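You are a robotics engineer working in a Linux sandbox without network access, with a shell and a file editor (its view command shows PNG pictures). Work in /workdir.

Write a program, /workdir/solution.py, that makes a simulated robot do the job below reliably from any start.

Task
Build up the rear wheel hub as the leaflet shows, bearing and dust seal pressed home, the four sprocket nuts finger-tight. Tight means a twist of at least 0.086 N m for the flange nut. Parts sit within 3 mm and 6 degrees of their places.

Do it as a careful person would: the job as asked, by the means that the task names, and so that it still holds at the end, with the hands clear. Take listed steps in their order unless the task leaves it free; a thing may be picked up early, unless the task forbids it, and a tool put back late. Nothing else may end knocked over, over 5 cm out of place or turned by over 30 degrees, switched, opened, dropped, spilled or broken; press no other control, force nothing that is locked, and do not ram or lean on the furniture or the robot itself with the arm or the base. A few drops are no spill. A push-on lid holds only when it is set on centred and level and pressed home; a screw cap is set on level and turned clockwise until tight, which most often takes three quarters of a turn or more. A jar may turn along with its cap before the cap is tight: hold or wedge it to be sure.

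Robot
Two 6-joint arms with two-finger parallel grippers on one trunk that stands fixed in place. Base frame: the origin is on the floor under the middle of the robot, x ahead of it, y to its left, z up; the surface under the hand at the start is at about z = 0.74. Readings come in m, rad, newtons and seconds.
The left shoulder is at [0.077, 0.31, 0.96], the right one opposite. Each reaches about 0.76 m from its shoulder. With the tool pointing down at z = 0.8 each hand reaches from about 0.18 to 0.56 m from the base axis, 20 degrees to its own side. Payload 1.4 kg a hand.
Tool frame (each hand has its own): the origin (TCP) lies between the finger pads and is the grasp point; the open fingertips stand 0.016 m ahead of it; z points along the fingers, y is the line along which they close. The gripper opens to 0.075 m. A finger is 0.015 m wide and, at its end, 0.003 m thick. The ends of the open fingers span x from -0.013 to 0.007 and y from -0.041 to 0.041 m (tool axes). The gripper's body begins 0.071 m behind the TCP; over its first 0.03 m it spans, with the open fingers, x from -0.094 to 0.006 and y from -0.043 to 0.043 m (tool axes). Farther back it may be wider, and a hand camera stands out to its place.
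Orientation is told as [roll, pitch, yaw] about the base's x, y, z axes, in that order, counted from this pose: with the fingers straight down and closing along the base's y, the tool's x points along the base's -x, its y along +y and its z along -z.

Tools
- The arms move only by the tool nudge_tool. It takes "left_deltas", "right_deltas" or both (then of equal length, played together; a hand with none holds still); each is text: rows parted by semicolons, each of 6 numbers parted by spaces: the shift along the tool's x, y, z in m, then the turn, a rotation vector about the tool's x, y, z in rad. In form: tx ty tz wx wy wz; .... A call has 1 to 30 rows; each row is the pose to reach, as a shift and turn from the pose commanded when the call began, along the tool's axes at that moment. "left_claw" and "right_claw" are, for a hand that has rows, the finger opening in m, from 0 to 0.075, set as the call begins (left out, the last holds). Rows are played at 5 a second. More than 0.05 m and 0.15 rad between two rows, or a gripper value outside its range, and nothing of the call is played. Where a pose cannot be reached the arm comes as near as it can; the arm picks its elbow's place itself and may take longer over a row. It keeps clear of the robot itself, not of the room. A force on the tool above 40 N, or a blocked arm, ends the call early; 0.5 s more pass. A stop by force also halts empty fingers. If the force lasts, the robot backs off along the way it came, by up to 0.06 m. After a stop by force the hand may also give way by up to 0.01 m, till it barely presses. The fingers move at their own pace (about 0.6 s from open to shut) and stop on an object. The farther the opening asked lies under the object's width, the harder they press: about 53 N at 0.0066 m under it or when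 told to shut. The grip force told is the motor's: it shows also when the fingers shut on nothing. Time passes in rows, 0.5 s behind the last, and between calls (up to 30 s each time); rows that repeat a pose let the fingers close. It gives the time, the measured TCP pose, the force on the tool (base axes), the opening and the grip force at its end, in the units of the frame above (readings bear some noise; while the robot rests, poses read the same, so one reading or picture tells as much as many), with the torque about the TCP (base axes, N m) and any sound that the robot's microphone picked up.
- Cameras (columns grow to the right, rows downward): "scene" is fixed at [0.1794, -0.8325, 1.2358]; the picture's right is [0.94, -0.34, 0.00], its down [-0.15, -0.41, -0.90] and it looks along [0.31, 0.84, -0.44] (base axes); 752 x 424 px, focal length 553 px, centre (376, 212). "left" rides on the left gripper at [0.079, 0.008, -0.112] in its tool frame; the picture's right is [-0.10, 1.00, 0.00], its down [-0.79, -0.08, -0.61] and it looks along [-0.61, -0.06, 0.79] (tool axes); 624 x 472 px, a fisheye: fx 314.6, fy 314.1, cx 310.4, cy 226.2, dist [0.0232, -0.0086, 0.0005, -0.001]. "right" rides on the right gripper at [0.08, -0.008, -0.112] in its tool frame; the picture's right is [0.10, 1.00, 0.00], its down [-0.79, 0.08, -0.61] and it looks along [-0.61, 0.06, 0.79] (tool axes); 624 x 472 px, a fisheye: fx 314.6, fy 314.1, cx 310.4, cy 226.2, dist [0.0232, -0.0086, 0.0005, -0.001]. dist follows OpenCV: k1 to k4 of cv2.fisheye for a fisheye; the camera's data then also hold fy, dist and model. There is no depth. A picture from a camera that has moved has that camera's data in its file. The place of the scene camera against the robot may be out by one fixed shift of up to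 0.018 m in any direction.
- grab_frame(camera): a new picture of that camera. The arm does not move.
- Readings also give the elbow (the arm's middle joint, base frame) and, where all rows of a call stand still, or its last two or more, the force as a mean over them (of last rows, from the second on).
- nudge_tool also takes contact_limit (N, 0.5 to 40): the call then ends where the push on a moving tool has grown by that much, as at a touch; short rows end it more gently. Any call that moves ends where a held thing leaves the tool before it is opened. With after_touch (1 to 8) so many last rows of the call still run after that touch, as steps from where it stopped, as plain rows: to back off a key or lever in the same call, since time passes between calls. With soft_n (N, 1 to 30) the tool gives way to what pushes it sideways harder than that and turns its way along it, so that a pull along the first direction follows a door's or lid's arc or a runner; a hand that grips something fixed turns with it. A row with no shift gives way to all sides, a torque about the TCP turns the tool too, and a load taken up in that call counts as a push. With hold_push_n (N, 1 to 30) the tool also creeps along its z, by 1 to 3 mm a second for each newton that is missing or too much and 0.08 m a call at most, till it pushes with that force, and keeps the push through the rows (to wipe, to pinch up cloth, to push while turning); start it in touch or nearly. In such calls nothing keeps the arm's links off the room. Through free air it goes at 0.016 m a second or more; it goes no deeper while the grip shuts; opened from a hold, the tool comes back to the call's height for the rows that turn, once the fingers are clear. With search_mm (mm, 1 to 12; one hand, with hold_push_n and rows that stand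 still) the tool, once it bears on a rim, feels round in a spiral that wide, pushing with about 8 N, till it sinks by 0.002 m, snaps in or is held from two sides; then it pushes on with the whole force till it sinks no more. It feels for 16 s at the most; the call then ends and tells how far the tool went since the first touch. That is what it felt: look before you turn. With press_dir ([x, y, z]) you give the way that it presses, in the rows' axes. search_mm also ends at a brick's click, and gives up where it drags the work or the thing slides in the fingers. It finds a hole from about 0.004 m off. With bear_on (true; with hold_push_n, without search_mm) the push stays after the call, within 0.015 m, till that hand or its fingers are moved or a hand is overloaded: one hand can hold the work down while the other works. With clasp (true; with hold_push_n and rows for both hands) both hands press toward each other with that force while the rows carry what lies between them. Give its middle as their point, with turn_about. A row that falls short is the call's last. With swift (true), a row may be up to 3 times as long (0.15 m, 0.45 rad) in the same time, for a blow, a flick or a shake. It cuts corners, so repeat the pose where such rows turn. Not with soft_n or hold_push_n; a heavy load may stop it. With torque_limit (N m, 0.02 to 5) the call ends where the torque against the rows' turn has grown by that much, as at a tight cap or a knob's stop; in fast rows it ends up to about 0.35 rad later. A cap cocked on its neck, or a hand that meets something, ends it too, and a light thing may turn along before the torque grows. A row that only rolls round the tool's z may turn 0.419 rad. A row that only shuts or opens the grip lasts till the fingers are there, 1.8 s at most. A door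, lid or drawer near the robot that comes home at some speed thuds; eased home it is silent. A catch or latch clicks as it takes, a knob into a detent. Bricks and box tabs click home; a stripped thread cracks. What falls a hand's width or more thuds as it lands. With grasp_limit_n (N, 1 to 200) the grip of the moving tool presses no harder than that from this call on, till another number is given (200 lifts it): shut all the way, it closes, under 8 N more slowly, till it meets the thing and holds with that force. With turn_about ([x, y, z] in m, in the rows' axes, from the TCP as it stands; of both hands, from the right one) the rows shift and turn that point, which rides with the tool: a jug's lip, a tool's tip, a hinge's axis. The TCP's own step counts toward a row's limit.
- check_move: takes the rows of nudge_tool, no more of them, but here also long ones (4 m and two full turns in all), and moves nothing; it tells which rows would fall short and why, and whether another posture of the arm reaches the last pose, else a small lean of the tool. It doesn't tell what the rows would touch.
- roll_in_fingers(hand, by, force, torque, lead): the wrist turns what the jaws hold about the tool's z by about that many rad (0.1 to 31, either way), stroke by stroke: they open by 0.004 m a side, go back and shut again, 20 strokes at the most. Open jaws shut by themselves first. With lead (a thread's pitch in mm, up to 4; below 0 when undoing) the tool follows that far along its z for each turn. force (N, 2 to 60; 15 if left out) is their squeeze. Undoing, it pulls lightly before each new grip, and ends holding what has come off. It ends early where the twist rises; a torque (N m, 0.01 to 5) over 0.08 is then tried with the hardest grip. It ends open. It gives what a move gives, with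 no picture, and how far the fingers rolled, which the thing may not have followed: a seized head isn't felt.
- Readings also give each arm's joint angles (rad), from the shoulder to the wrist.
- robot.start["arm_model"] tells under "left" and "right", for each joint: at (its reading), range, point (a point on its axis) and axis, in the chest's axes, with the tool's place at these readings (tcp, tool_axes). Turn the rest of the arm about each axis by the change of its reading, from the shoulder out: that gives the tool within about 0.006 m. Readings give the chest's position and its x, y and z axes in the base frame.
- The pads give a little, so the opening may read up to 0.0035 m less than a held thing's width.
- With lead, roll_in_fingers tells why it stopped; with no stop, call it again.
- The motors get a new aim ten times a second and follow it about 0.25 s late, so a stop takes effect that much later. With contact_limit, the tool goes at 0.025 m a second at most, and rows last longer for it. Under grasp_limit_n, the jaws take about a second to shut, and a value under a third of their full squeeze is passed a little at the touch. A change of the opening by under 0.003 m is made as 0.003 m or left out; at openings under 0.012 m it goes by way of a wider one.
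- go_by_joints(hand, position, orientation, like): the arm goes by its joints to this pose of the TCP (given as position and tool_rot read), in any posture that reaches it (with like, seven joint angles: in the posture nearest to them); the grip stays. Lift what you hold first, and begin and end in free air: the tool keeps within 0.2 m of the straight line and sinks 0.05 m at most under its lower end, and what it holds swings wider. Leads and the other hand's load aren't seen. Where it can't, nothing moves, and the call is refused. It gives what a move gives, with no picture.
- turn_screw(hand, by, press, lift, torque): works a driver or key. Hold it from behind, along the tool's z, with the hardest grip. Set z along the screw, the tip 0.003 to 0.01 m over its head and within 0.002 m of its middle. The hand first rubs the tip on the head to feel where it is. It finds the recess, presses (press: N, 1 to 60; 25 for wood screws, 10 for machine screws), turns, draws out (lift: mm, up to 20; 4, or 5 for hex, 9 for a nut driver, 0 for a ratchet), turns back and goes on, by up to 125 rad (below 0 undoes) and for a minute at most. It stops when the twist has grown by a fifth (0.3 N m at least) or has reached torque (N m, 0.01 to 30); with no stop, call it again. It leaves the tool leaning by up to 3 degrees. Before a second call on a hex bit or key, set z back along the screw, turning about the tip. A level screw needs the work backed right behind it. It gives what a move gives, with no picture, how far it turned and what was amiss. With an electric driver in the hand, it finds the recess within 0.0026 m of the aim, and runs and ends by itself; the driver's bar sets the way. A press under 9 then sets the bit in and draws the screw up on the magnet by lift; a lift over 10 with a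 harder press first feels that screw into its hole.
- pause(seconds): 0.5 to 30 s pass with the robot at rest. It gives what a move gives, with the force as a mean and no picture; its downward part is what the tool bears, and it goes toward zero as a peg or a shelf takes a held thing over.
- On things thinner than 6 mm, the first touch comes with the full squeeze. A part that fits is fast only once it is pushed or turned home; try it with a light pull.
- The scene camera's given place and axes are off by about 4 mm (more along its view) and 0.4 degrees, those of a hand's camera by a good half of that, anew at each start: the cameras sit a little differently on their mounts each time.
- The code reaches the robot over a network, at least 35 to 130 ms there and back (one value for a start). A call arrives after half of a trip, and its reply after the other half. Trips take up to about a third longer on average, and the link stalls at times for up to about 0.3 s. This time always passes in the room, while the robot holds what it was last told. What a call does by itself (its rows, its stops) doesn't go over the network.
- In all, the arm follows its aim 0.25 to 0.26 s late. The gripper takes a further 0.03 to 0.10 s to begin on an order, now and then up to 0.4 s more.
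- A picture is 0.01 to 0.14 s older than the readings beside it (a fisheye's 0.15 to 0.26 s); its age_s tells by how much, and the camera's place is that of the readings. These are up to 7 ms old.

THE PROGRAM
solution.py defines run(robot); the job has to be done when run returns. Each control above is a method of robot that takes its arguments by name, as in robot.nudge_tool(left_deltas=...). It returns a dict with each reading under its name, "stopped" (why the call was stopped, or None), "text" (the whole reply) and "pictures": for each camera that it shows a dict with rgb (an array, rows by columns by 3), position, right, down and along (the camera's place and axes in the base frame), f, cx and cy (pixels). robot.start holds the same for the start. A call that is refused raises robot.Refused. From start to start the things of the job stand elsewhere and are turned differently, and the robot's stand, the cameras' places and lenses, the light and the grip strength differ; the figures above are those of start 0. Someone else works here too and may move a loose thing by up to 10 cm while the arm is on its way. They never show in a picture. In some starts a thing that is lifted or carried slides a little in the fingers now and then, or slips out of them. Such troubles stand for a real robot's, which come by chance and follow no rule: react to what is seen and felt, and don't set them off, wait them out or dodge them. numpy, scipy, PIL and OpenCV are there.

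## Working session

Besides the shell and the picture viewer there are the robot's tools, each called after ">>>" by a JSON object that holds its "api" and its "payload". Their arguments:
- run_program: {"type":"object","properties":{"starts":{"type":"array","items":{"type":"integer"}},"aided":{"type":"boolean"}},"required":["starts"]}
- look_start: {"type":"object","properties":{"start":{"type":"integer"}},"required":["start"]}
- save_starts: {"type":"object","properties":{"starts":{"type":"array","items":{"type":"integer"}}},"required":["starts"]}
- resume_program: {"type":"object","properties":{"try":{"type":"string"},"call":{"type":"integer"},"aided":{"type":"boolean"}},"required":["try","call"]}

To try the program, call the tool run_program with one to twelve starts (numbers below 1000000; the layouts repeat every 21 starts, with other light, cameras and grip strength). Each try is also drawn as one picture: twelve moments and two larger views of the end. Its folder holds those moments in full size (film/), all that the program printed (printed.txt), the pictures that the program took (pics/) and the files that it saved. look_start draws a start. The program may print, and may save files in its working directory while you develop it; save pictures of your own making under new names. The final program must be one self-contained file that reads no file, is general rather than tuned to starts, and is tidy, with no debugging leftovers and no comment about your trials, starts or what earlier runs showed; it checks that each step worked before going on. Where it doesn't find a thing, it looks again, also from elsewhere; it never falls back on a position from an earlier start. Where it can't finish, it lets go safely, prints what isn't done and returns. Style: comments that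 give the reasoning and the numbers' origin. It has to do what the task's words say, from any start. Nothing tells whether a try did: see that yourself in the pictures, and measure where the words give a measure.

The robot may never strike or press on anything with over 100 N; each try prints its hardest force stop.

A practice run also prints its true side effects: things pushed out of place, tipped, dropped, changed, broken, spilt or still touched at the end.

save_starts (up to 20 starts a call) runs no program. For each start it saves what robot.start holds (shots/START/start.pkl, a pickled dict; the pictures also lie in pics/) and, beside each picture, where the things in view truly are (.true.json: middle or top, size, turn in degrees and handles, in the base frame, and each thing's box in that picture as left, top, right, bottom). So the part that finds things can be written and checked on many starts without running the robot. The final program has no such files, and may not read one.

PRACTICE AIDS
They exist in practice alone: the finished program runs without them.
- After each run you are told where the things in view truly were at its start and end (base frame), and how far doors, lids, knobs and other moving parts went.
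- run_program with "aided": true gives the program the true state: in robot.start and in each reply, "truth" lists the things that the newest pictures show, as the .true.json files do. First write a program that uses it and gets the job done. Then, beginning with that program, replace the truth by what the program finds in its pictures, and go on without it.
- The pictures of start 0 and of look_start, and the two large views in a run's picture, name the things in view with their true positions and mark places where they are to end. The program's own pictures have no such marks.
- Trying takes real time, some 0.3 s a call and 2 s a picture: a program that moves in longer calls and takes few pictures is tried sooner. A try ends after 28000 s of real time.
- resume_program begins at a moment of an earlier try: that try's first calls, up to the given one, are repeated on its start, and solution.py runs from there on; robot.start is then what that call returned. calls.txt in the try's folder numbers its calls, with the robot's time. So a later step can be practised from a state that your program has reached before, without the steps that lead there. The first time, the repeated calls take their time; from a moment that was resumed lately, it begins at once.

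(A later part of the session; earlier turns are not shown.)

```bash
cd /workdir; cat src/g_job.py
```

```text
# ---------------------------------------------------------------- the job

Plan = collections.namedtuple("Plan", "cost hand part grasp width goal")
# Heights of a part's foot over that of its base (the hub, later the carrier), in mm: at home, resting on the rim of its
# hole, where it is let down to, and below which it may be let go, if no more than `astray`. Small parts first feel for
# the rim, `aside` from the hole. The seal's rubber clings to the rim while it is held, and drops in once it is let go.
Seat = collections.namedtuple("Seat", "home rim low inside aside astray", defaults=(0, 4))
SEATS = {TUBES: Seat(15, 49.7, 42, 46.5, 5), BEARINGS: Seat(50, 61.5, 52, 58.8, 5), DAMPERS: Seat(38, 62, 46, 57),
         CARRIERS: Seat(45.5, 61.5, 45, 50), UNITS: Seat(45.5, 61.5, 45, 50), SPROCKETS: Seat(24.3, 41, 38, 39.7), NUTS: Seat(30.3, 41, 37, 39.9, 6.5),
         SEALS: Seat(29, 37, 32, 38.5, astray=1.3), COLLARS: Seat(29, 36, 29, 33, 5)}
HOVER = 5.5                      # how many mm over the rim a part is lined up
# A hole takes a part from 1.5 mm off. If the pictures mislead by more, landing at these shifts makes up for it.
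DITHER = np.array([(0, 0), (0, 0), (1.3, 0), (-1.3, 0), (0, 1.3), (0, -1.3)]) * MM
POCKETS = [turn(z=yaw + np.pi / 4) @ shift(POCKET * MM) for yaw in QUARTERS]
CROSSWISE = [shift(*np.array(STUDS[index]) * MM) for index in (0, 2, 1, 3)]
SURVEY = [(0.4, 0.45), (0.64, 0.45), (0.68, 0.16), (0.54, 0.02), (0.4, 0.13)]     # places to look at, on each hand's side
NUT_RANGE = 0.42                 # within this of a shoulder, upright fingers reach all studs of the hub
PITCH, STROKE, NUT_CLAW = 1.25 * MM, 120 * DEG, 22 * MM
# How far apart the fingertips stand to press on a part, and the forces that they try. Above 40 N the robot stops.
PUSH_FIT = (4, *range(10, 39, 4))
PRESSES = {TUBES: (0.012, (3, 6)), BEARINGS: (0.027, PUSH_FIT), DAMPERS: (0.03, (3, 6)), CARRIERS: (0.042, (4, 10, 16)),
           UNITS: (0.042, (4, 10)), SPROCKETS: (0.06, (3, 6)), SEALS: (0.028, PUSH_FIT), COLLARS: (0.014, (3, 8, 14))}
# Pushes (down, x, y) that rock the carrier to and fro, too lightly to slide the hub on the bench.
ROCKING = [(12, 0, 0)] + [(12, side * force * np.cos(way), side * force * np.sin(way))
                          for force in (6, 9, 11) for way in np.arange(4) * np.pi / 4 for side in (1, -1)]


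class Job:
    def __init__(self, robot):
        self.bench, readings = Bench(), dict(robot.start)
        self.refusal = robot.Refused
        self.hands = [Hand(robot, side, readings, self.bench) for side in SHOULDERS]
        self.base = None             # the part that the next ones are lined up with
        self.base_yaw = 0.0          # its turn as last seen with nothing in the way
        self.base_seen = True        # whether the last look at it found it
        self.site = None             # where the hub is to be built up
        self.rack = None             # where the sprocket's rack is, and where the sprocket is to be drawn to
        self.latest = None, None     # the part that was last put in, and its place
        self.pending = None          # the same, as long as it may not be home yet

    def use(self, hand):
        """Gets the other hand out of the way."""
        for other in self.hands:
            if other is not hand:
                other.park()
        return hand

    def nearest_hand(self, place):
        return min(self.hands, key=lambda hand: hand.range(place))

    # -- getting to know the arms and the bench

    def get_bearings(self):
        self.bench.parts, calibration, views = [], Calibration(self.hands), []
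        for hand in self.hands:
            views += [self.use(hand).look_at((x, y * np.sign(SHOULDERS[hand.side][1]), TABLE), (0.33, 0.38, 0.44)) for x, y in SURVEY]
        for view in views[::2]:
            calibration.add_fingers(view)
        hub = self.spot_hub(views, calibration)
        for hand in self.hands[::-1]:
            views += self.circle_hub(self.use(hand), hub, calibration)
        self.map_bench(views, hub)
        # Parts to both sides of the hub extend the calibration over the bench.
        for part in self.bench.all(CARRIERS) + self.bench.all(DAMPERS):
            for view in self.bench.best_views(views, part.kind, part.pose, part)[:8]:
                fit = self.bench.refine(view, part.shape, part.pose, spread(10, 10, 5, 8), 8, part)
                if fit.match > SURE:
                    calibration.add(view, fit, part)
        misses = calibration.solve()
        LOG("cal", np.percentile(misses, (50, 75, 90, 100)), len(misses))
        # With six values each, sightings that agree have squared misses of up to some 20.
        if np.percentile(misses, 85) > 50:
            raise Setback("the pictures don't agree on where the arms are")
        self.map_bench(views, hub)
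        LOG("missing", [kind.name for kind in self.bench.missing()], self.bench.leaflet)
        # Nothing is to be stood on a part that has been overlooked.
        for kind in self.bench.missing():
            self.look_for(kind, kind.count)
        LOG("missing", [kind.name for kind in self.bench.missing()])

    def spot_hub(self, views, calibration):
        """Finds the hub while the cameras' places are still degrees off."""
        found = []
        for view in sorted(views, key=lambda view: abs(view.eye[1])):
            for _, guess in itertools.islice(self.bench.patches([view], HUBS), 4):
                if self.bench.best_views([view], HUBS, guess):
                    found.append((view.seek(HUB, guess, 30), view))
            if found and max(fit.match for fit, _ in found) > SURE:
                fit, view = max(found, key=lambda pair: pair[0].match)
                self.base = Part(HUBS, fit.pose)
                self.bench.parts.append(self.base)
                calibration.add(view, fit, self.base)
                calibration.solve()
                return self.base
        raise Setback("the hub isn't to be seen")

    def circle_hub(self, hand, hub, calibration):
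        """Looks at the hub from postures that differ as much as they can, and calibrates the arm on it."""
        for farthest, lean in ((0.3, 0.65), (0.35, 0.75), (0.45, 0.85)):
            poses = hand.vantages(hub.pose[:3, 3] + 0.05 * UP, np.arange(0.2, farthest + 0.01, 0.05), (-1.1, -0.55, 0, 0.55, 1.1), (-0.8, 0, 0.8))
            poses = poses[(poses[:, 2, 3] > TABLE + 0.135) & (poses[:, 2, 2] < -np.cos(lean))]
            if len(poses) > 15:
                break
        joints, order, views = hand.solve(poses) * [2, 2, 2, 1.5, 1.5, 0.7], [0], []
        while len(order) < min(8, len(poses)):
            order.append(length(joints[:, None] - joints[order]).min(axis=1).argmax())
        for pose in poses[sorted(order, key=lambda index: joints[index, 5]) if len(poses) else []]:
            hand.travel(pose, 0.05, rest=4)
            view = hand.look()
            fit = view.seek(HUB, hub.pose, 60)
            LOG("circle", hand.side, fit.match, offset(hub.pose, fit.pose))
            if fit.match > SURE:
                calibration.add(view, fit, hub)
                calibration.add_fingers(view)
                calibration.solve()
                views.append(view)
        if len(views) < 3:
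            raise Setback("too few views of the hub")
        return views

    def map_bench(self, views, hub):
        for view in views:
            view.locate()
        self.bench.parts = [hub]
        self.bench.chart(views)
        self.bench.search(views)
        self.rack = next(([part.pose[:2, 3]] * 2 for part in self.bench.all(SPROCKETS)), None)

    def look_for(self, kind, count, last=None, looks=30):
        """Looks until so many parts of a kind are known: where one was last or may be, then ever farther away."""
        anywhere = [np.array([x, y]) for x in (0.4, 0.55, 0.7) for y in np.arange(-0.6, 0.55, 0.16)]
        anywhere.sort(key=lambda place: -self.bench.gaps(place) if last is None else length(place - last))
        views, seen, distances = [], [], (0.22 if kind.radius < 0.02 else 0.26, 0.3, 0.35, 0.42)
        while len(self.bench.all(kind)) < count:
            hints = [place for _, which, place in sorted(self.bench.hints, key=lambda hint: -hint[0])
                     if which is kind and (last is None or length(place - last) < 0.2)]
            places = [place for place in [last] + hints + anywhere if place is not None and all(length(place - done) > 0.04 for done in seen)]
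            if not places or len(seen) == looks:
                return False
            seen.append(places[0])
            try:
                views.append(self.use(self.nearest_hand(places[0])).look_at((*places[0], TABLE), distances))
            except Setback as setback:
                print("Setback:", setback)
                continue
            self.bench.review(views[-1])
            self.bench.search(views[-3:])
            LOG("find", kind.name, places[0], [kind.name for kind in self.bench.missing()])
        return True

    def look_for_lost(self):
        """A part that lies where it isn't known might be knocked over, so it is looked for at once."""
        while self.bench.lost:
            kind, place = self.bench.lost.pop()
            self.look_for(kind, min(len(self.bench.all(kind)) + 1, kind.count), place, 6)

    def find(self, kind):
        """The parts of a kind that are still to be fitted; at least one."""
        self.look_for_lost()
        if not self.look_for(kind, sum(part.fitted for part in self.bench.all(kind)) + 1):
            part, _ = self.latest
            if part and part.kind is kind and part not in self.bench.parts:
                # What is nowhere on the bench may after all still be where it was put.
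                part.fitted, self.pending = True, self.latest
                self.bench.parts.append(part)
            raise Setback(f"no {kind.name} is to be found")
        return [part for part in self.bench.all(kind) if not part.fitted]

    # -- making room

    def in_the_way(self, sites):
        """For each loose part: whether it keeps the hub from being drawn to each of these sites."""
        start, blocking = self.base.pose[:2, 3], {}
        for part in self.bench.parts:
            if part is not self.base:
                gaps = [np.minimum(off_line(disc[:2], start, sites) - 0.012, length(sites - disc[:2]) - 0.02) - disc[2] for disc in part.discs()]
                blocking[part] = np.min(gaps, axis=0) < HUBS.radius
        return blocking

    def choose_site(self):
        """A place where one hand reaches all studs upright and the other as much as can be, with few parts in the way."""
        main = self.nearest_hand(np.mean([part.pose[:2, 3] for part in self.bench.parts if part.kind in (HUBS, NUTS, CARRIERS, SPROCKETS)], axis=0))
        other = self.hands[1 - self.hands.index(main)]
        sites, margins = GRID[::2, ::2][self.bench.margin[::2, ::2] > 0.06], self.bench.margin[::2, ::2][self.bench.margin[::2, ::2] > 0.06]
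        costs = (200 * np.maximum(main.range(sites) - NUT_RANGE + 0.005, 0) + 25 * np.maximum(other.range(sites) - 0.46, 0)
                 + 60 * np.maximum(0.08 - margins, 0) + 2 * length(sites - self.base.pose[:2, 3]))
        costs += sum(blocks * (1 + part.kind.weight / 3) for part, blocks in self.in_the_way(sites).items())
        self.site = sites[costs.argmin()]
        LOG("site", self.site, costs.min(), self.base.pose[:2, 3])

    def spots(self, part):
        """Free places for a part in all its turns, as costs and poses; those near the hub's site cost least."""
        # A part that is tipped out needs room to fall.
        places, radius = GRID[::8, ::8], part.kind.radius + 0.02 * bool(part.kind.flips)
        room = np.minimum(self.bench.gaps(places, part), off_line(places, self.base.pose[:2, 3], self.site) - HUBS.radius - 0.015) - radius
        if self.rack is not None and part.kind is not SPROCKETS:
            room = np.minimum(room, off_line(places, *self.rack) - radius - 0.11)
        edge, way = self.bench.margin[::8, ::8] - radius, length(places - part.pose[:2, 3])
        far = np.min([hand.range(places) + max(hand.range(self.site) - 0.48, 0) * 2 for hand in self.hands], axis=0)
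        costs = 6 * np.maximum(far - 0.44, 0) + 15 * np.maximum(0.05 - room, 0) + 10 * np.maximum(0.05 - edge, 0) + 0.5 * way
        free = (room > 0.02) & (edge > 0.012) & (way > 0.04) & (far < 0.68)
        spins = ALL_TURNS[::2]
        return np.repeat(costs[free], len(spins)), np.array([upright((*place, TABLE)) @ spins for place in places[free]]).reshape(-1, 4, 4)

    def plans(self, hands, part, starts, goals, extra=0, leans=LEANS, rough=False):
        """From each pose in `starts`, the easiest way to take a part and bring it to one of the goals, which may cost `extra`.

        For a part that is slid, each goal is a row of poses along its way.
        """
        ways = goals.reshape(len(goals), -1, 4, 4)
        grasps, widths, leans, prices = part.kind.grasps(leans, rough)
        # A part that has to be taken off the hub again can't keep the fingers clear of the hub.
        but = [part] + [other for other in self.bench.parts if other.fitted and part.level > TABLE]
        plans = [Plan(np.inf, *[None] * 5)] * len(starts)
        for hand in hands:
            def taking(picks):
                poses = starts[:, None] @ grasps[picks]
                return hand.effort(poses, widths[picks] + GAP, 0.03, *but) + 0.4 * hand.blinded(poses, *but) + 0.25 * hand.repeats(poses)

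            def putting(picks):
                return (hand.effort(ways[:, :, None] @ grasps[picks], widths[picks] + 0.01, 0.02, *but).max(axis=1).T + extra).T

            # The end with the fewer poses tells which grasps of each lean are worth trying at the other.
            costs = prices + (taking if len(starts) < len(goals) else putting)(slice(None)).min(axis=0)
            few = 200 // max(len(starts), len(goals)) + 3
            picks = [index for value in set(leans) for index in np.argsort(np.where(leans == value, costs, np.inf))[:few]
                     if leans[index] == value and np.isfinite(costs[index])]
            if picks:
                ends = putting(picks)
                for start, totals in enumerate(taking(picks) + prices[picks] + ends.min(axis=0)):
                    best = totals.argmin()
                    if totals[best] < plans[start].cost:
                        plans[start] = Plan(totals[best], hand, part, grasps[picks[best]], widths[picks[best]], ways[ends[:, best].argmin(), -1])
        return plans

    def best_move(self, part, goals, costs, leans):
        """The easiest plan that takes a part to one of many goals, trying the cheapest goals first."""
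        starts = part.pose @ part.kind.likenesses() if part.kind.flips else part.pose[None]
        for best in np.array_split(costs.argsort(), len(costs) // 500 + 1) if len(costs) else []:
            plan, start = min(zip(self.plans(self.hands, part, starts, goals[best], costs[best], leans, rough=True), starts), key=lambda pair: pair[0].cost)
< truncated lines 244-433 >
...elow = self.land(hand, target, above[2], seat.low * MM)
            if below[2] < seat.inside * MM and length(below[:2] + dither - drift) < seat.astray * MM:
                return
            # The soft arm slips sideways as it lands, and does so alike the next time.
            drift += 0.7 * (np.clip(below[:2] - above[:2], -2.5 * MM, 2.5 * MM) - drift)
        raise Setback(f"the {kind.name} doesn't go in")

    def put_in(self, hand, place):
        """Brings the held part to its place and lets go of it there."""
        seat = SEATS[hand.part.kind]
        self.gauge(hand, place, 25, hand.carry_over(self.base.pose @ place @ shift(z=(seat.rim + HOVER) * MM)))
        try:
            self.lower(hand, place)
        except Setback:
            # What slips out of the fingers this near its place is first looked for in it.
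            if not hand.slipped():
                raise
        hand.part.fitted = True
        self.pending = self.latest = hand.part, place
        hand.let_go(self.base.pose @ place @ shift(z=seat.home * MM))
        hand.rise()

    # -- getting parts home

    def height_of(self, view):
        """How far above home the part that was last put in sits; None, if it doesn't show."""
        part, place = self.pending
        home, others = self.base.pose @ place @ shift(z=SEATS[part.kind].home * MM), self.bench.around(part.pose, part)
        yaws, doubt = (NUTS.yaws(), spread(0.4, 2, 1.5, 10)) if part.kind is NUTS else ([0], spread(0.4, 2, 1.5, 1))
        fits = [view.fit(part.shape, home @ upright((0, 0, lift * MM), yaw), doubt, others)
                for lift in np.arange(0, SEATS[part.kind].rim - SEATS[part.kind].home + 2, 2.5) for yaw in yaws]
        fit = best_fit(fits)
        height = (inverse(home) @ fit.pose)[2, 3]
        LOG("height", part, height, fit, view)
        if fit.match > DOUBTFUL:
            part.pose = fit.pose
            return height
        return None

    def check(self, hand, pose):
        """The height of the part that was last put in, seen from above this pose of the tool; if need be from other sides."""
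        for roll in (0, 0.7, -0.7):
            if roll == 0 or hand.slack(self.base.pose @ shift(z=0.03) @ pose @ turn(z=roll)) > 0.05:
                height = self.height_of(self.visit(hand, pose @ turn(z=roll), SHUT))
                if height is not None:
                    return height
        return self.miss_pending()

    def miss_pending(self):
        (part, _), self.pending = self.pending, None
        self.bench.lose(part)
        raise Setback(f"the {part.kind.name} isn't in its place")

    def pressing(self, top, kind):
        """The hand and the pose of its tool, in the base's frame, that set the fingertips most upright on this point of it."""
        # An arm that reaches far is too soft for a push fit: it is stopped as blocked at some 30 N.
        hands = [self.nearest_hand(self.base.pose[:2, 3])] if kind in (BEARINGS, SEALS) else self.hands
        poses = np.array([top @ spin @ tool_pose((0, 0, 0), 0, lean) @ shift(z=-TIPS)
                          for lean in LEANS[:7] for spin in ALL_TURNS[::12 if kind is DAMPERS else 1]])
        costs = np.array([hand.effort(shift(z=0.02) @ self.base.pose @ poses, PRESSES[kind][0], 0.015, *self.fitted())
                          + 3 * length(poses[:, :2, 2]) + 0.3 * hand.parked() for hand in hands])
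        if np.isinf(costs.min()):
            raise Setback("no way to press")
        side, best = np.unravel_index(costs.argmin(), costs.shape)
        return hands[side], poses[best]

    def press(self, part, hand, pose, opening, forces, proud=0.0):
        """Presses with the tool at this pose on the base, harder and harder until the part snaps. Returns how far above it the tool stays.

        The part may stand higher than that by `proud`.
        """
        hand.travel(shift(z=proud + 0.015) @ self.base.pose @ pose, opening, rest=0)
        hand.arrive(shift(z=proud + 8 * MM) @ self.base.pose @ pose)
        hand.creep(shift(z=-2 * MM) @ self.base.pose @ pose)
        for force in forces:
            stop = hand.bear(*np.atleast_1d(force))
            LOG("press", str(np.round(force)), part.fast, offset(self.base.pose @ pose, hand.pose()))
            if stop or part.fast:
                break
        hand.bear(2)
        view = hand.look()
        self.see_base(view, 10)
        height = apply(inverse(self.base.pose) @ view.tool, (0, 0, TIPS))[2] - apply(pose, (0, 0, TIPS))[2]
        LOG("tips", height / MM)
        hand.bear(0)
        hand.rise()
        return height

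    def seat(self, kind, places):
        """Puts a part of this kind into one of these places, and sees that it is home."""
        if not self.pending:
            self.put_in(*self.fetch(kind, places, self.hands, kind.leans[:4 if kind is SEALS else 6]))
        part, place = self.pending
        opening, forces = PRESSES[kind]
        top = place @ shift(z=SEATS[kind].home * MM + part.shape.height)
        hand, pose = self.pressing(top, kind)
        felt = np.inf
        for attempt in range(4):
            if kind is DAMPERS:
                # Black in a dark pocket shows its height poorly, and it often hangs on a rib: it is pushed down and felt for.
                self.visit(hand, pose, SHUT)
                felt = self.press(part, hand, pose, opening, np.multiply(forces, 1 + attempt / 2), 0.02)
                if felt < -6 * MM:
                    self.miss_pending()
                home, part.pose = felt < 2.5 * MM, self.base.pose @ place @ shift(z=SEATS[kind].home * MM + felt * (felt > 2.5 * MM))
            else:
                # A picture gives a small part's height only to 3 mm; the fingertips that have pressed on it do better.
                # A push fit stands only 1 mm proud before it is pressed: its snap tells, or else the hardest push.
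                height = self.check(hand, pose)
                fast = kind not in (BEARINGS, SEALS) or part.fast or attempt > 1 and felt < 3.5 * MM
                home = fast and (height < 3 * MM or felt < 3.5 * MM)
                if not home and attempt < 3:
                    felt = height + self.press(part, hand, shift(z=height) @ pose, opening, forces)
            if home:
                part.fast, self.pending = True, None
                return part
        part.fitted, part.level, self.pending = False, part.pose[2, 3] + MM, None
        raise Setback(f"the {kind.name} doesn't sit right, and has to come out again")

    def fit_tube(self):
        # Someone may have moved the hub again. While it is empty, it can be drawn back.
        if not self.pending and (not self.base.fitted or length(self.base.pose[:2, 3] - self.site) > 0.03):
            self.base.fitted = False
            self.draw_hub_near()
        self.seat(TUBES, [np.eye(4)])

    def fit_damper(self):
        filled = [part.pose[:2, 3] for part in self.bench.all(DAMPERS) if part.fitted]
        self.seat(DAMPERS, [place for place in POCKETS if all(length((self.base.pose @ place)[:2, 3] - at) > 0.02 for at in filled)])

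    def fit_carrier(self, kind=CARRIERS):
        self.base = self.seat(kind, [np.eye(4)])
        self.base.level = TABLE + SEATS[CARRIERS].home * MM

    def fit_sprocket(self):
        self.seat(SPROCKETS, [np.eye(4)])
        self.base.shape = CROWN

    def fit_nut(self, stud):
        """Sets a nut on a stud and runs it down, a third of a turn a stroke."""
        hand, at, home = self.nearest_hand(self.base.pose[:2, 3]), (self.base.pose @ stud)[:3, 3], SEATS[NUTS].home * MM
        # A stroke is centred on the middle of the wrist's roll. There the arm reaches least far, and may need a little lean.
        ahead = heading(at - SHOULDERS[hand.side])
        lean = next((lean for lean in LEANS[:3] if hand.slack(tool_pose(at + 0.075 * UP, ahead, lean)) > 0.1), LEANS[3])
        start = stud @ turn(z=ahead + STROKE / 2 - yaw_of(self.base.pose))
        if not self.pending:
            self.fetch(NUTS, [stud], [hand], (lean,))
            self.put_in(hand, start @ turn(z=-heading(-inverse(hand.grip)[:3, 0])))
        grasp = tool_pose((0, 0, home + 5.5 * MM), 0, lean) @ shift(z=-TIPS)

        def swept(share):
            """The tool's pose when so much of a stroke is done."""
            return self.base.pose @ start @ upright((0, 0, max(height - share * PITCH / 3, 0)), -share * STROKE) @ grasp

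        height = self.check(hand, start @ grasp)
        hand.travel(shift(z=0.02) @ swept(0), NUT_CLAW, rest=0)
        hand.arrive(swept(0))
        trim = np.zeros(3)
        for count in range(1, 31):
            tight = self.twist(hand, swept)
            if not 9.5 * MM < hand.opening() < 18 * MM:
                raise Setback("the fingers miss the nut")
            if tight:
                hand.work_jaws(NUT_CLAW)
                hand.rise()
                if self.check(hand, start @ grasp) > 3.5 * MM:
                    raise Setback("the nut is tight before it is down")
                self.pending = None
                return
            height -= PITCH / 3
            back = [hand.solve(shift(*trim * min(2 - 2 * share, 1)) @ swept(share)) for share in np.r_[np.linspace(1, 0, 17)[1:], 0]]
            hand.move([hand.aim] * 2 + hand.through(back, 0.02), NUT_CLAW)
            # Friction and sag leave the way back some millimetres short, alike each time.
            trim = np.clip(trim + 0.5 * offset(hand.pose(), swept(0))[:3], -5 * MM, 5 * MM)
            LOG("stroke", count, height, offset(swept(0), hand.pose()))
            if count % 3 == 0:
                view = hand.look()
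                self.see_base(view, 15)
                height = self.height_of(view) or height
        raise Setback("the nut doesn't run down")

    @staticmethod
    def twist(hand, swept):
        """One stroke with the fingers shut. Returns whether the nut has become tight."""
        shares = np.r_[np.linspace(0, 1, 17)[1:], 1]
        path = [hand.aim] * 3 + hand.through([hand.solve(swept(share)) for share in shares], 0.02)
        while hand.play(path, 0, torque_limit=0.15):
            # The roll joint gives 0.1 rad per N m and has 0.1 N m of friction: a lag of 0.033 rad is a twist of over 0.2 N m.
            here = hand.pose()
            for angle in np.arange(1, 13) * 0.025:
                hand.move([hand.solve(here @ turn(z=angle))] * 2, 0)
                LOG("lag", angle, (hand.aim - hand.joints())[5], hand.readings[hand.side + "_wrist_torque"][2])
                if (hand.aim - hand.joints())[5] > 0.033:
                    return True
            done = offset(hand.pose(), swept(0))[5] / STROKE
            path = hand.through([hand.solve(swept(share)) for share in shares if share > done], 0.02)
        return False

    def secure_bearing(self):
        """A jolt through the carrier can pop the bearing. Rocking the carrier under pressure mostly works it home again.

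        Otherwise the carrier comes off, with all that is on it, for the bearing to be pressed by itself.
        """
        (hub,), (bearing,), opening = self.bench.all(HUBS), self.bench.all(BEARINGS), PRESSES[SEALS][0]
        for _ in range(3):
            if not bearing.fast and self.base is not hub:
                hand, pose = self.pressing(shift(z=SEATS[SEALS].home * MM + SEAL.height), SEALS)
                self.visit(hand, pose, SHUT)
                self.press(bearing, hand, pose, opening, ROCKING)
        if not bearing.fast and self.base is not hub:
            self.bench.unite(self.base)
            self.base = hub
        if not bearing.fast and not self.pending:
            while (unit := self.find(UNITS)[0]).level > TABLE:
                self.set_aside(unit, self.fitting(UNITS, [np.eye(4)], self.hands, UNITS.leans))
            self.pending = bearing, np.eye(4)
        if self.pending and self.pending[0] is bearing:
            self.seat(BEARINGS, [np.eye(4)])
        if self.base is hub:
            self.fit_carrier(UNITS)
        if not bearing.fast:
            raise Setback("the bearing has come loose again")

    # -- carrying on after setbacks

    def recover(self):
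        """Frees the hands (a part that is still held is stood on the bench), and looks for what got lost."""
        for hand in self.hands:
            part = hand.part
            if part and (hand.slipped() or (hand.pose() @ hand.grip)[2, 3] < TABLE + 0.015):
                self.bench.lose(hand.let_go(hand.pose() @ hand.grip))
            elif part:
                hand.rise()
                costs, goals = self.spots(part)
                hand.set_down(goals[(costs + hand.effort(goals @ inverse(hand.grip), hand.width + 0.01, 0.02)).argmin()])
                # It may not have gone in because it isn't what it was taken for, or not that way up.
                self.bench.lose(part)
            elif hand.readings[hand.side + "_grip_force"] > 3:
                hand.work_jaws(hand.opening() + GAP)
            hand.rise()
        if not self.base_seen:
            # From 0.35 m the search in one picture covers the 0.1 m by which someone may have moved it.
            place = self.base.pose[:3, 3]
            self.see_base(self.use(self.nearest_hand(place[:2])).look_at(place, (0.35, 0.42, 0.3)), 25)
        self.look_for_lost()

    def persevere(self, step):
        """Does a step, with fresh tries after setbacks. Returns whether it got done."""
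        for hand in self.hands:
            hand.tried = []
        for _ in range(12):
            try:
                self.recover()
                step()
                return True
            except (Setback, self.refusal) as setback:
                print("Setback:", setback)
        return False

    def withdraw(self):
        for hand in self.hands:
            hand.park()

    def steps(self):
        """The leaflet's steps, in its order."""
        centre = [np.eye(4)]
        return ([("finding the parts", self.get_bearings), ("drawing the hub near", self.draw_hub_near),
                 ("distance tube", self.fit_tube), ("bearing", lambda: self.seat(BEARINGS, centre))]
                + [(f"damper {number}", self.fit_damper) for number in (1, 2, 3, 4)]
                + [("carrier", self.fit_carrier), ("sprocket", self.fit_sprocket)]
                + [(f"nut {number}", functools.partial(self.fit_nut, stud)) for number, stud in enumerate(CROSSWISE, 1)]
                + [("dust seal", lambda: self.seat(SEALS, centre)), ("bearing still fast", self.secure_bearing),
                   ("collar", lambda: self.seat(COLLARS, centre)), ("bearing fast at the end", self.secure_bearing)])


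def run(robot):
    job = Job(robot)
    left = job.steps()
    while left and job.persevere(left[0][1]):
        print("Done:", left.pop(0)[0])
    job.persevere(job.withdraw)
    print("Not done: " + ", ".join(name for name, _ in left) if left else "The hub is built up.")
```

```bash
cd /workdir; sed -n 244,436p src/g_job.py
```

```text
                part.pose = start
                return plan
        return None

    def slide(self, part, goals, costs):
        """Drags a heavy part to one of these goals that no other part keeps it from. Returns whether there was a way."""
        runs = offset(part.pose, goals) * [1, 1, 0, 0, 0, 1]
        ways = np.array([[moved(part.pose, run * share) for share in (0.25, 0.5, 0.75, 1)] for run in runs])
        room = min(self.bench.gaps(part.pose[:2, 3], part), part.kind.radius + 0.008)
        free = self.bench.gaps(ways[..., :2, 3], part).min(axis=1) > room - MM
        plan = self.best_move(part, ways[free], costs[free], LEANS)
        if plan:
            LOG("drag", plan)
            self.use(plan.hand).take(part, plan.grasp, plan.width)
            plan.hand.drag(plan.goal)
        return bool(plan)

    def set_aside(self, part, onward=None, depth=2):
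        """Moves a part to a free place from where `onward` costs little, and turns it over if it has fallen.

        If it can't be lifted, it is dragged or raked nearer, or its nearest neighbour is moved.
        """
        costs, goals = self.spots(part)
        if part.kind.flips:
            flipped = np.concatenate([shift(z=2 * MM) @ goals @ flip for flip in part.kind.flips])
            plan = self.best_move(part, flipped, np.add.outer(np.linspace(0, 0.5, len(part.kind.flips)), costs).ravel(), FLIP_LEANS)
            if plan:
                LOG("flip", plan)
                self.use(plan.hand).take(part, plan.grasp, plan.width)
                return plan.hand.tip_out(plan.goal)
        elif onward and len(goals):
            # A light part may get there in several moves.
            costs += np.minimum([plan.cost for plan in onward(part, goals)], np.inf if part.kind is SPROCKETS else 2.5) * 1.5
        plan, hand = self.best_move(part, goals, costs, part.kind.leans), self.nearest_hand(part.pose[:2, 3])
        if plan:
            LOG("ferry", plan)
            self.use(plan.hand).take(part, plan.grasp, plan.width)
            return plan.hand.set_down(plan.goal)
        lane = [part.pose[:2, 3]] * 2
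        if part.kind is SPROCKETS and len(goals):
            unturned = abs(offset(part.pose, goals)[:, 5]) < 0.3
            if self.slide(part, goals[unturned], costs[unturned]):
                return None
            lane = self.rack = [lane[0], goals[costs.argmin(), :2, 3]]
        elif hand.range(lane[0]) > 0.62 and self.use(hand).rake(part):
            return None
        gaps = {other: off_line(other.pose[:2, 3], *lane) - other.kind.radius for other in self.bench.parts
                if other is not part and other is not self.base and not other.fitted}
        # What lies farther off than the hand is long can't be what hinders it.
        if not depth or min(gaps.values(), default=1) > part.kind.radius + 0.15:
            raise Setback(f"no way to take the {part.kind.name}")
        return self.set_aside(min(gaps, key=gaps.get), None, depth - 1)

    def draw_hub_near(self):
        """The hub stands beyond the reach of upright fingers, so it is slid to the front of the bench."""
        self.base, = self.find(HUBS)
        self.choose_site()
        hub, tolerance = self.base, 8 * MM
        for _ in range(14):
            self.look_for_lost()
            blocking = [part for part, blocks in self.in_the_way(self.site).items() if blocks]
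            if length(hub.pose[:2, 3] - self.site) < tolerance:
                hub.fitted = True
                return
            if blocking:
                self.set_aside(min(blocking, key=lambda part: part.kind.weight + part.pose[0, 3]))
                continue
            yaws = np.arange(-2, 3) * 0.3
            # The soft arm trails by some 7 mm as it drags.
            way, tolerance = self.site - hub.pose[:2, 3], tolerance + 3 * MM
            goals = np.array([upright((*self.site + way / length(way) * 7 * MM, TABLE), yaw_of(hub.pose) + yaw) for yaw in yaws])
            if not self.slide(hub, goals, 0.3 * abs(yaws)):
                raise Setback("no way to take hold of the hub")
        raise Setback("the hub doesn't get to its place")

    # -- putting parts in

    def fitted(self):
        return [part for part in self.bench.parts if part.fitted]

    def see_base(self, view, pixels, *held):
        """Takes the base's pose from a view, and that of the parts on it along with it."""
        base, fitted = self.base, self.fitted()
        riders = [part for part in fitted if part is not base and (part.kind is not SPROCKETS or base.shape is not CROWN)]
        if UNIT in [shape for shape, _ in held] + [part.shape for part in riders]:
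            return               # It covers the hub.

        def others(pose):
            change = pose @ inverse(base.pose)
            return [(part.shape, change @ part.pose) for part in riders] + self.bench.around(pose, *fitted) + list(held)

        def fit_from(start):
            return view.fit(base.shape, start, spread(3, 2, 0.6, 0.5 if held else 3), others(start), reach=5)

        # A held part hides the studs or ribs that tell the turn.
        guess = upright((*base.pose[:2, 3], base.level), self.base_yaw if held else yaw_of(base.pose))
        fit = best_fit(map(fit_from, (guess, view.slide(base.shape, guess, pixels, others(guess)))))
        if not held:
            if fit.match < DOUBTFUL + 0.1:
                fit = best_fit([fit, view.seek(base.shape, guess, 130)])
            fits = [fit] + [fit_from(upright((*fit.pose[:2, 3], base.level), yaw_of(guess) + yaw)) for yaw in QUARTER_TURN]
            # Ribs or studs that match add at least 0.05; where they are covered, the turn is let be.
            fit = max(fits, key=lambda fit: fit.match - 0.025 * (abs(offset(guess, fit.pose)[5]) > 3 * DEG))
        LOG("base", view, fit, others(fit.pose), held)
        self.base_seen = fit.match > DOUBTFUL
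        if not self.base_seen:
            raise Setback("the hub isn't where it was")
        self.base_yaw = self.base_yaw if held else yaw_of(fit.pose)
        change = fit.pose @ inverse(base.pose)
        for part in fitted:
            part.pose = change @ part.pose

    def visit(self, hand, pose, opening):
        """Looks at the base from above this pose of the tool in its frame. The two arms see it some millimetres apart."""
        pose = self.use(hand).climb(self.base.pose @ pose, self.bench.skyline() + 0.02)[-1]
        hand.travel(pose, opening, rest=4)
        view = hand.look()
        self.see_base(view, 25)
        return view

    def fitting(self, kind, places, hands, leans):
        """A function that plans how a part of this kind gets from each of some poses to above one of these places."""
        hovering = shift(z=(SEATS[kind].rim + HOVER) * MM) @ (ALL_TURNS if kind is NUTS else kind.likenesses())
        return lambda part, starts: self.plans(hands, part, starts, np.concatenate([self.base.pose @ place @ hovering for place in places]), leans=leans)

    def fetch(self, kind, places, hands, leans):
        """Takes a part that can go to one of these places on the base. Returns the hand, and the place as the part will have it."""
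        onward = self.fitting(kind, places, hands, leans)
        for _ in range(7):
            # One that sits askew on the hub comes off first, and is stood on the bench to be taken level.
            loose = self.find(kind)
            loose = [part for part in loose if part.level > TABLE] or loose
            plan = min((onward(part, part.pose[None])[0] for part in loose if part.kind is kind and part.level == TABLE),
                       key=lambda plan: plan.cost, default=None)
            if plan and plan.cost < 1.0:
                LOG("fetch", plan)
                goal = inverse(self.base.pose) @ plan.goal
                self.visit(plan.hand, goal @ plan.grasp, SHUT)
                plan.hand.take(plan.part, plan.grasp, plan.width)
                return plan.hand, goal @ shift(z=-(SEATS[kind].rim + HOVER) * MM)
            self.set_aside(min(loose, key=lambda part: length(part.pose[:2, 3] - self.site)), onward)
        raise Setback(f"no way to bring the {kind.name}")

    def gauge(self, hand, place, pixels=5, view=None):
        """From one view: the held part's shift and turn from its place."""
        view = view or hand.look()
        held = hand.see_held(view, *self.bench.around(self.base.pose))
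        self.see_base(view, pixels, (hand.part.shape, held.pose))
        miss = offset(np.eye(4), inverse(self.base.pose @ place) @ held.pose)
        LOG("gauge", miss, held, view, hand)
        return miss

    def land(self, hand, place, height, low):
        """Lets the held part down from one height over its place to another, and has it bear lightly on what it meets."""
        hand.creep(shift(z=low - height) @ hand.pose())
        hand.bear(2.5)
        return self.gauge(hand, place)

    def touch_off(self, hand, place):
        """A picture gives a small part's direction well and its range poorly. Resting it on the rim, whose height is known, mends that."""
        seat = SEATS[hand.part.kind]
        hand.arrive(self.base.pose @ place @ shift(z=(seat.rim + HOVER + 2) * MM) @ inverse(hand.grip) @ shift(y=seat.aside * MM))
        miss = self.land(hand, place, self.gauge(hand, place)[2], (seat.rim - 3) * MM)
        excess, ray = miss[2] - seat.rim * MM, hand.grip[:3, 3] - hand.mount()[:3, 3]
        LOG("touch", excess / MM)
        if abs(excess) < 5 * MM and abs(length(miss[:2]) - seat.aside * MM) < 3.5 * MM:
            hand.grip = shift(*ray * excess / -(hand.pose()[2, :3] @ ray)) @ hand.grip

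    def line_up(self, hand, place):
        """Brings the held part over a place. Friction scatters the arrivals by a millimetre, so it takes a few."""
        kind = hand.part.kind
        hover, keyed = (SEATS[kind].rim + HOVER) * MM, kind.turns and kind is not NUTS
        for tolerance in np.array([0.6, 0.7, 0.8, 1.0, 1.2, 1.5, 2, 3]) * MM:
            hand.arrive(self.base.pose @ place @ shift(z=hover) @ inverse(hand.grip))
            miss = self.gauge(hand, place)
            if length(miss[:2]) + keyed * abs(miss[5]) * 0.02 < tolerance and abs(miss[2] - hover) < 4 * MM:
                return miss
        raise Setback(f"the {kind.name} doesn't line up")

    def lower(self, hand, place):
        """Lets the held part down until it is seen to have gone into its place."""
        kind, seat = hand.part.kind, SEATS[hand.part.kind]
        if seat.aside:
            self.touch_off(hand, place)
        drift = np.zeros(2)
        for dither in DITHER:
            target = place @ shift(*dither - drift)
            above = self.line_up(hand, target)
            below = self.land(hand, target, above[2], seat.low * MM)
            if below[2] < seat.inside * MM and length(below[:2] + dither - drift) < seat.astray * MM:
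                return
            # The soft arm slips sideways as it lands, and does so alike the next time.
            drift += 0.7 * (np.clip(below[:2] - above[:2], -2.5 * MM, 2.5 * MM) - drift)
```

```bash
cd /workdir; cat src/f_hand.py
```

```text
# ---------------------------------------------------------------- a hand at work

GAP = 14 * MM                    # how much wider than a part the fingers stand when they go down over it
SHUT = 13 * MM                   # an opening at which the fingers hide little and don't yet count as a grip
RAKE = 0.06                      # how far a part is drawn that no grip reaches
# Points on the fingers (which move out by half the opening), and on rail, wrist and camera, in the tool's frame.
FINGER_POINTS = np.array([(x, side * thick, 16 - rise) for side in (-1, 1) for rise, thick in ((0, 3), (6, 4), (13, 5.5), (25, 7.5), (45, 15.5), (62, 22))
                          for x in np.linspace(6, -6.5 - 0.88 * rise, 3 + (rise > 20))]) * MM
BODY_POINTS = np.array([*itertools.product((6, -25, -60, -94), (-46, -15, 15, 46), (-68,)), *itertools.product((-94,), (-45, 0, 45), (-54, -100)),
                        *itertools.product((-79, -9), (-35, 35), (-170, -240)), *itertools.product((75, 97), (-16, 16), (-110, -132))]) * MM
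# The wrist's motor stands out on the far side, and doesn't roll with the tool. These points count from the wrist.
MOTOR_POINTS = np.array([*itertools.product((-60, -110), (-30, 30), (-30, 35))]) * MM


class Setback(Exception):
    """A step didn't go as planned. It can be tried again."""


class Hand(Arm):
    def __init__(self, robot, side, readings, bench):
        super().__init__(robot, side, readings, bench.hear)
        self.bench, self.berth = bench, tool_pose((0.25, 0.42 * np.sign(SHOULDERS[side][1]), 0.97), 0)
        self.part, self.grip, self.width = None, None, 0.0     # what it holds, its pose in the tool's frame, the opening
        # What the joints' friction leaves an arrival short by, where the last one was, and how many there were in a row.
        self.trim, self.arrival, self.arrivals = np.zeros(6), np.eye(4), 0
        self.tried = []                                        # the tool's poses for the grips of this step so far

    # -- what can be reached, and how easily

    def range(self, places):
        return length(places[..., :2] - self.foot(self.errors)[:2, 3])

    def outline(self, opening):
        """Points on the hand, and on what it holds, in the tool's frame; also for a list of openings."""
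        points = np.vstack([FINGER_POINTS, BODY_POINTS] + ([apply(self.grip, self.part.kind.hull)] if self.part else []))
        outward = np.zeros_like(points)
        outward[:len(FINGER_POINTS), 1] = np.sign(FINGER_POINTS[:, 1]) / 2
        return points + np.multiply.outer(opening, outward)

    def clearance(self, poses, opening, *but):
        points = apply(poses, self.outline(opening))
        tips, body = (z.min(axis=-1) - TABLE for z in np.split(points[..., 2], np.cumsum([len(FINGER_POINTS), len(BODY_POINTS)]), -1)[:2])
        unrolled = Rotation.from_rotvec(-self.solve(poses)[..., 5:] * UP).as_matrix()
        motor = apply(poses, MOTOR_POINTS @ np.swapaxes(unrolled, -1, -2) - (ASIDE, 0, REACH))
        # The fingertips may come right down to the bench.
        return np.minimum(self.bench.clearance(np.concatenate([points, motor], -2), *but), np.where(tips > -MM, body, tips))

    def effort(self, poses, opening, lift, *but):
        """A cost for each of the tool's poses, in radians of lean; infinite if it, or `lift` above it, can't be had."""
        slack = np.minimum(self.slack(poses), self.slack(shift(z=lift) @ poses))
        room = np.zeros(slack.shape)
        room[slack > 0] = self.clearance(poses[slack > 0], np.broadcast_to(opening, slack.shape)[slack > 0], *but)
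        cost = abs(self.solve(poses)[..., 4:]) @ (0.15, 0.05) + 1.5 * np.maximum(0.2 - slack, 0) + 40 * np.maximum(12 * MM - room, 0)
        return np.where(room > 2 * MM, cost, np.inf)

    def blinded(self, poses, *but):
        """Whether, at each of the tool's poses, a part stands between the camera and the fingertips."""
        sight = np.linspace((0, 0, TIPS), self.given_mount[:3, 3], 8)[2:-1]
        return self.bench.clearance(apply(poses, sight), *but) < 0.01

    def repeats(self, poses):
        """How often a grip has been tried within 0.015 m or 0.3 rad of each of the tool's poses."""
        return sum(np.linalg.norm((poses - pose) * (0.035, 0.035, 0.035, 1), axis=(-2, -1)) < 0.015 for pose in self.tried)

    def within_reach(self, pose):
        """The pose, drawn back toward the shoulder as far as need be."""
        out = (pose[:3, 3] - SHOULDERS[self.side]) * [1, 1, 0]
        poses = np.array([shift(*-out / length(out) * back) @ pose for back in np.arange(0, 0.1, 2 * MM)])
        return poses[np.minimum(self.slack(poses), 0).argmax()]

    def vantages(self, point, distances, swings, rolls=(0,)):
        """The free poses from which the camera sees a point above the fingers, the least contorted first."""
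        ahead, poses, costs = heading(point - SHOULDERS[self.side]), [], []
        for distance, swing, roll, lean in itertools.product(distances, swings, rolls, np.arange(-0.1, 0.9, 0.1)):
            axes = tool_pose((0, 0, 0), ahead + swing, lean) @ turn(z=roll)
            poses.append(shift(*point - apply(axes, self.given_mount[:3, 3] + distance * np.array([-0.35, 0, 0.94]))) @ axes)
            costs.append(abs(lean) + 0.4 * abs(swing))
        poses = np.array(poses)[np.argsort(costs)]
        high = poses[:, 2, 3] > TABLE + HUB.height + 0.03
        return poses[high & (self.slack(poses) > 0.05) & (self.clearance(poses, 0.075) > 0.03)]

    # -- moving

    def give(self, joints, force, point=(0, 0, 0)):
        """How far past their place the soft joints have to be aimed to exert this force at a point of the tool."""
        joints = joints + joint_errors(joints, self.errors)
        lever = forward(joints)[:3, :3] @ point
        return jacobian(joints).T @ np.r_[force, np.cross(lever, force)] / STIFFNESS

    def aim_for(self, pose):
        joints = self.solve(moved(pose, self.trim))
        return joints + (self.give(joints, self.part.kind.weight * UP, self.grip[:3, 3]) if self.part else 0)

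    def slipped(self):
        return bool(self.part) and abs(self.opening() - self.width) > 5 * MM

    def move(self, path, claw=None, **options):
        stop = self.play(path, claw, **options)
        if self.slipped():
            raise Setback(f"the {self.part.kind.name} slipped out of the fingers")
        if stop:
            raise Setback(stop)

    def work_jaws(self, claw, rows=4, squeeze=200):
        """Opens or shuts the fingers. The jolt of it can read as a force that stops the call; then a second one follows."""
        if self.play([self.aim] * rows, claw, grasp_limit_n=squeeze):
            self.move([self.aim] * rows, claw)

    def through(self, aims, pace):
        path = []
        for aim in aims:
            path += self.rows_to(aim, pace, path[-1] if path else None)
        return path

    def climb(self, pose, height):
        """Poses that lead straight up from this one until hand and load are above `height`."""
        rise = height - apply(pose, self.outline(self.opening()))[:, 2].min()
        return [pose] + [self.within_reach(shift(z=z) @ pose) for z in np.linspace(0, rise, int(np.ceil(max(rise, 0) / 0.02)) + 1)[1:]]

    def rise(self, height=None):
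        poses = self.climb(self.pose(), height or self.bench.skyline() + 0.02)[1:]
        if poses:
            self.move(self.through(map(self.aim_for, poses), 0.02))
        if self.adrift:
            self.anchor()

    def travel(self, pose, claw=None, rest=1):
        """Goes up, across and down to a pose, high enough to clear everything on the way."""
        opening = max(self.opening(), claw or 0)
        for height in self.bench.skyline() + np.array([0.02, 0.04, 0.07, 0.11]):
            down = self.climb(pose, height)[::-1]
            across = self.rows_to(self.solve(down[0]), 0.015, self.solve(self.climb(self.pose(), height)[-1]))
            if self.clearance(self.true_pose(np.array(across)), opening).min() > 0.012:
                break
        else:
            raise Setback("no clear way for the hand")
        self.rise(height)
        path = self.through(map(self.aim_for, down[:1] + down), 0.025 if self.part else 0.035)
        self.move(path + path[-1:] * rest, claw)

    def arrive(self, pose):
        """Comes to a pose with every joint turning its usual way, so that friction stops it equally short each time."""
        if self.slack(pose) < -0.15:
            raise Setback("the hand doesn't reach that far")
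        joints, aim = self.solve(pose), self.aim_for(pose)
        axes, drop = turn(z=joints[0])[:3, :3], 12 * MM
        run = joints - self.solve(moved(pose, np.r_[axes @ (-drop * abs(pose[:2, 2] @ axes[:2, 0]), 0, drop), axes @ (2 * DEG, 0, 0)]))
        run[5] = run[5] if abs(run[5]) > 0.015 else 0.02
        self.move(self.rows_to(aim - run, 0.02) + [aim - run * left for left in (1, 0.65, 0.35, 0.15, 0, 0)])
        LOG("arrive", self, pose)
        # Each arrival also has a chance error of about 1 mm, so the trim is a mean over those at one place.
        self.arrivals = self.arrivals + 1 if length(offset(self.arrival, pose)[:3]) < 0.06 else 1
        self.arrival, bound = pose, spread(6, 8, 1.5, 1.5)
        self.trim = np.clip(self.trim + offset(self.pose(), pose) / min(self.arrivals + 0.4, 3.5), -bound, bound)

    def creep(self, *poses, pace=3 * MM):
        """Moves slowly through these poses, and keeps whatever push the arm has."""
        lead = self.aim - self.joints()
        path = self.through([self.solve(pose) + lead for pose in poses], pace)
        self.move(path + path[-1:])

    def bear(self, down, x=0.0, y=0.0):
        """Pushes down, and to the side, with so many newtons beside the weight of what is held."""
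        joints = self.joints()
        path = self.rows_to(joints + self.give(joints, np.array([x, y, -down])), 0.015)
        return self.play(path + path[-1:] * 2)

    def look_at(self, point, distances):
        for distance in distances:
            poses = self.vantages(np.array(point), [distance], (0, -0.4, 0.4, -0.8, 0.8))
            if len(poses):
                self.travel(poses[0], None if self.part else SHUT, rest=4)
                return self.look()
        raise Setback("no pose to look from")

    def parked(self):
        return length(self.pose()[:3, 3] - self.berth[:3, 3]) < 0.05

    def park(self):
        if not self.parked():
            self.travel(self.berth)

    # -- taking and letting go

    def sight(self, part, pixels):
        """Looks at a loose part, unless others hide it."""
        view = self.look()
        if pixels > 15 and self.bench.rectify(view, part):
            raise Setback(f"the {part.kind.name} lies otherwise than it seemed to")
        hidden = view.hidden(apply(part.pose, part.shape.points), self.bench.around(part.pose, part)).mean() > 0.4
        # From close by, fingers and glare spoil the match. Askew on the hub a part may hardly match at all.
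        least = DOUBTFUL - 0.12 * (pixels < 10) if part.level == TABLE else 0
        if not hidden and self.bench.resight(view, part, pixels) < least:
            self.bench.lose(part)
            raise Setback(f"the {part.kind.name} isn't where it was")
        return view

    def take(self, part, grasp, width):
        """Grips a part, with the tool at `grasp` in its frame. Each look, from nearer, corrects the next move."""
        def above(lift):
            return shift(z=lift) @ part.pose @ grasp

        def still_possible():
            if part.level == TABLE and np.isinf(self.effort(above(0)[None], claw, 0.02, part)[0]):
                raise Setback(f"the {name} has to be taken another way")

        self.tried.append(above(0))
        name, claw = part.kind.name, min(width + GAP, 0.075)
        depth = part.shape.height - apply(grasp, (0, 0, TIPS))[2]
        hover = self.within_reach(above(max(depth + 0.03, 0.05)))
        self.travel(hover, claw, rest=0)
        self.arrive(hover)
        self.bench.review(self.sight(part, 20), part)
        still_possible()
        self.arrive(self.within_reach(above(depth + 9 * MM)))
        self.sight(part, 8)
        still_possible()
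        for tolerance in np.array([1.2, 1.5, 2, 3]) * MM:
            self.arrive(above(0))
            miss = offset(self.sight(part, 4).tool, above(0))
            LOG("miss", miss)
            if length(miss[:2]) < 1.3 * tolerance and abs(miss[2]) < tolerance * (1 + (part.shape.height > 0.02) / 2):
                break
        else:
            raise Setback(f"the fingers don't get round the {name}")
        self.work_jaws(0, 7, part.kind.squeeze)
        # The pads give by up to 3.5 mm, and rubber by more.
        if not -6.5 * MM < self.opening() - width < 3 * MM:
            # On the bench it may have been flicked away; jammed in the hub it stays, to be tried from another side.
            if part.level == TABLE:
                self.bench.lose(part)
            raise Setback(f"the grip on the {name} is {self.opening() / MM:.1f} mm wide")
        view = self.look()
        fit = view.fit(part.kind.gripped, part.pose, spread(2, 0.7, 0.2 + 200 * part.kind.radius ** 2, 5), self.bench.around(part.pose, part), reach=5)
        self.bench.parts.remove(part)
        self.part, self.grip, self.width = part, inverse(view.tool) @ fit.pose, self.opening()
        LOG("grip", self, view, fit, grasp)

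    def let_go(self, pose):
        """Opens the fingers a little; the part is then taken to be at `pose`."""
        part, self.part = self.part, None
        part.pose = pose
        self.bench.parts.append(part)
        self.work_jaws(max(self.width + 0.01, 0.015))
        return part

    def carry_over(self, goal):
        """Carries the held part to above a goal, and looks."""
        pose = self.climb(goal @ inverse(self.grip), self.bench.skyline() + 0.012)[-1]
        self.travel(pose, rest=0)
        self.arrive(pose)
        return self.look()

    def see_held(self, view, *near):
        """Takes the part's pose in the fingers from a view: it may have slid."""
        kind, guess = self.part.kind, view.tool @ self.grip
        if kind is DAMPERS:
            # Its curved sides let a damper turn and ride up as it is squeezed, or as it meets a rib.
            doubt, yaws, gain = spread(1.2, 1.8, 0.7, 3), (0, -0.1, 0.1, -0.2, 0.2), 0.04
        else:
            # One picture tells little of a small part's range and tilt, so these are let be unless it has clearly shifted.
            doubt, yaws, gain = spread(0.3, 0.3, 0.2 + 300 * kind.radius ** 2, 2), (0,), 0.12
        fit = view.fit(kind.gripped, guess, doubt, near, reach=4)
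        if fit.match < SURE + 0.05:
            starts = [view.slide(kind.gripped, guess @ turn(z=yaw), 16, near) for yaw in yaws]
            shifted = best_fit(view.fit(kind.gripped, start, doubt * [1, 1, 1, 3, 3, 2], near, reach=7) for start in starts)
            fit = shifted if shifted.match > fit.match + gain else fit
        self.grip = inverse(view.tool) @ fit.pose
        LOG("held", self, view, fit, guess)
        return fit

    def set_down(self, goal):
        """Stands the held part on the bench."""
        self.see_held(self.carry_over(goal))
        self.arrive(shift(z=6 * MM) @ goal @ inverse(self.grip))
        self.creep(shift(z=-2 * MM) @ goal @ inverse(self.grip))
        self.bear(0.5)
        self.let_go(levelled(self.pose() @ self.grip, TABLE)).level = TABLE
        self.rise()

    def drag(self, goal):
        """Slides the held part along the bench."""
        start = self.pose() @ self.grip
        run = offset(start, goal) * [1, 1, 0, 0, 0, 1]
        self.creep(*[moved(start, run * share) @ inverse(self.grip) for share in np.linspace(0, 1, 12)[1:]], pace=8 * MM)
        self.creep(moved(start, run) @ inverse(self.grip))
        self.bear(0)
        part = self.let_go(self.pose() @ self.grip)
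        self.rise()
        self.sight(part, 15)

    def tip_out(self, goal):
        """Lets go of the held part just over the bench, to fall as it will, and draws the fingers back along themselves."""
        self.carry_over(goal)
        pose = goal @ inverse(self.grip)
        self.arrive(shift(z=8 * MM) @ pose)
        self.arrive(pose)
        self.bench.lose(self.let_go(goal))
        self.creep(self.within_reach(shift(z=5 * MM) @ self.pose() @ shift(z=-0.04)), pace=5 * MM)
        self.rise()

    def rake(self, part):
        """Draws a part from beyond any grip. Rolled on its side, the open hand lies almost flat, with its lower finger on the part's top."""
        ahead, claw = heading(part.pose[:3, 3] - SHOULDERS[self.side]), 0.05
        points = apply(inverse(upright(part.pose[:3, 3], ahead)) @ part.pose, part.shape.points)
        # Reaching over the far edge, the slanting finger hooks the part; short of it there is only friction.
        edge = points[abs(points[:, 1]) < 7 * MM, 0].max() + 4 * MM
        choices = list(itertools.product(np.arange(edge, -3 * MM, -2 * MM), np.arange(0.8, 1.4, 0.03), (-1, 1)))
        # The fingertips stand 0.24 rad off the wrist's axis. Swung by as much, they reach farthest.
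        poses = np.array([upright((0, 0, 0), ahead) @ tool_pose((out, 0, part.shape.height), -0.24 * side, lean) @ turn(z=side * np.pi / 2)
                          @ shift(y=side * (claw / 2 + 3 * MM), z=-TIPS) for out, lean, side in choices])
        back = upright((0, 0, 0), ahead) @ shift(-RAKE) @ upright((0, 0, 0), -ahead)
        costs = sum(self.effort(way @ shift(*part.pose[:3, 3]) @ poses, claw, 0.02, part) for way in (np.eye(4), back))
        costs += np.array(choices) @ (-150, 1, 0)
        track = np.linspace(part.pose[:2, 3], (back @ part.pose)[:2, 3], 8)
        if np.isinf(costs.min()) or self.bench.gaps(track, part).min() < part.kind.radius:
            return False

        def above(lift):
            return shift(*part.pose[:3, 3] + lift * UP) @ poses[costs.argmin()]

        LOG("rake", part.kind.name, np.array(choices[costs.argmin()]), self.range(part.pose[:2, 3]))
        self.travel(self.within_reach(above(0.03)), claw, rest=0)
        for lift in (0.02, 8 * MM, 5 * MM):
            self.arrive(self.within_reach(above(lift)))
            LOG("miss", offset(self.pose(), above(lift)))
            self.sight(part, 15)
        self.creep(shift(z=-8 * MM) @ self.pose())
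        self.bear(3)
        start = self.pose()
        self.creep(*[shift(*back[:3, 3] * share) @ start for share in np.linspace(0, 1, 7)[1:]])
        part.pose = back @ part.pose
        self.bench.lose(part)
        self.rise()
        return True
```

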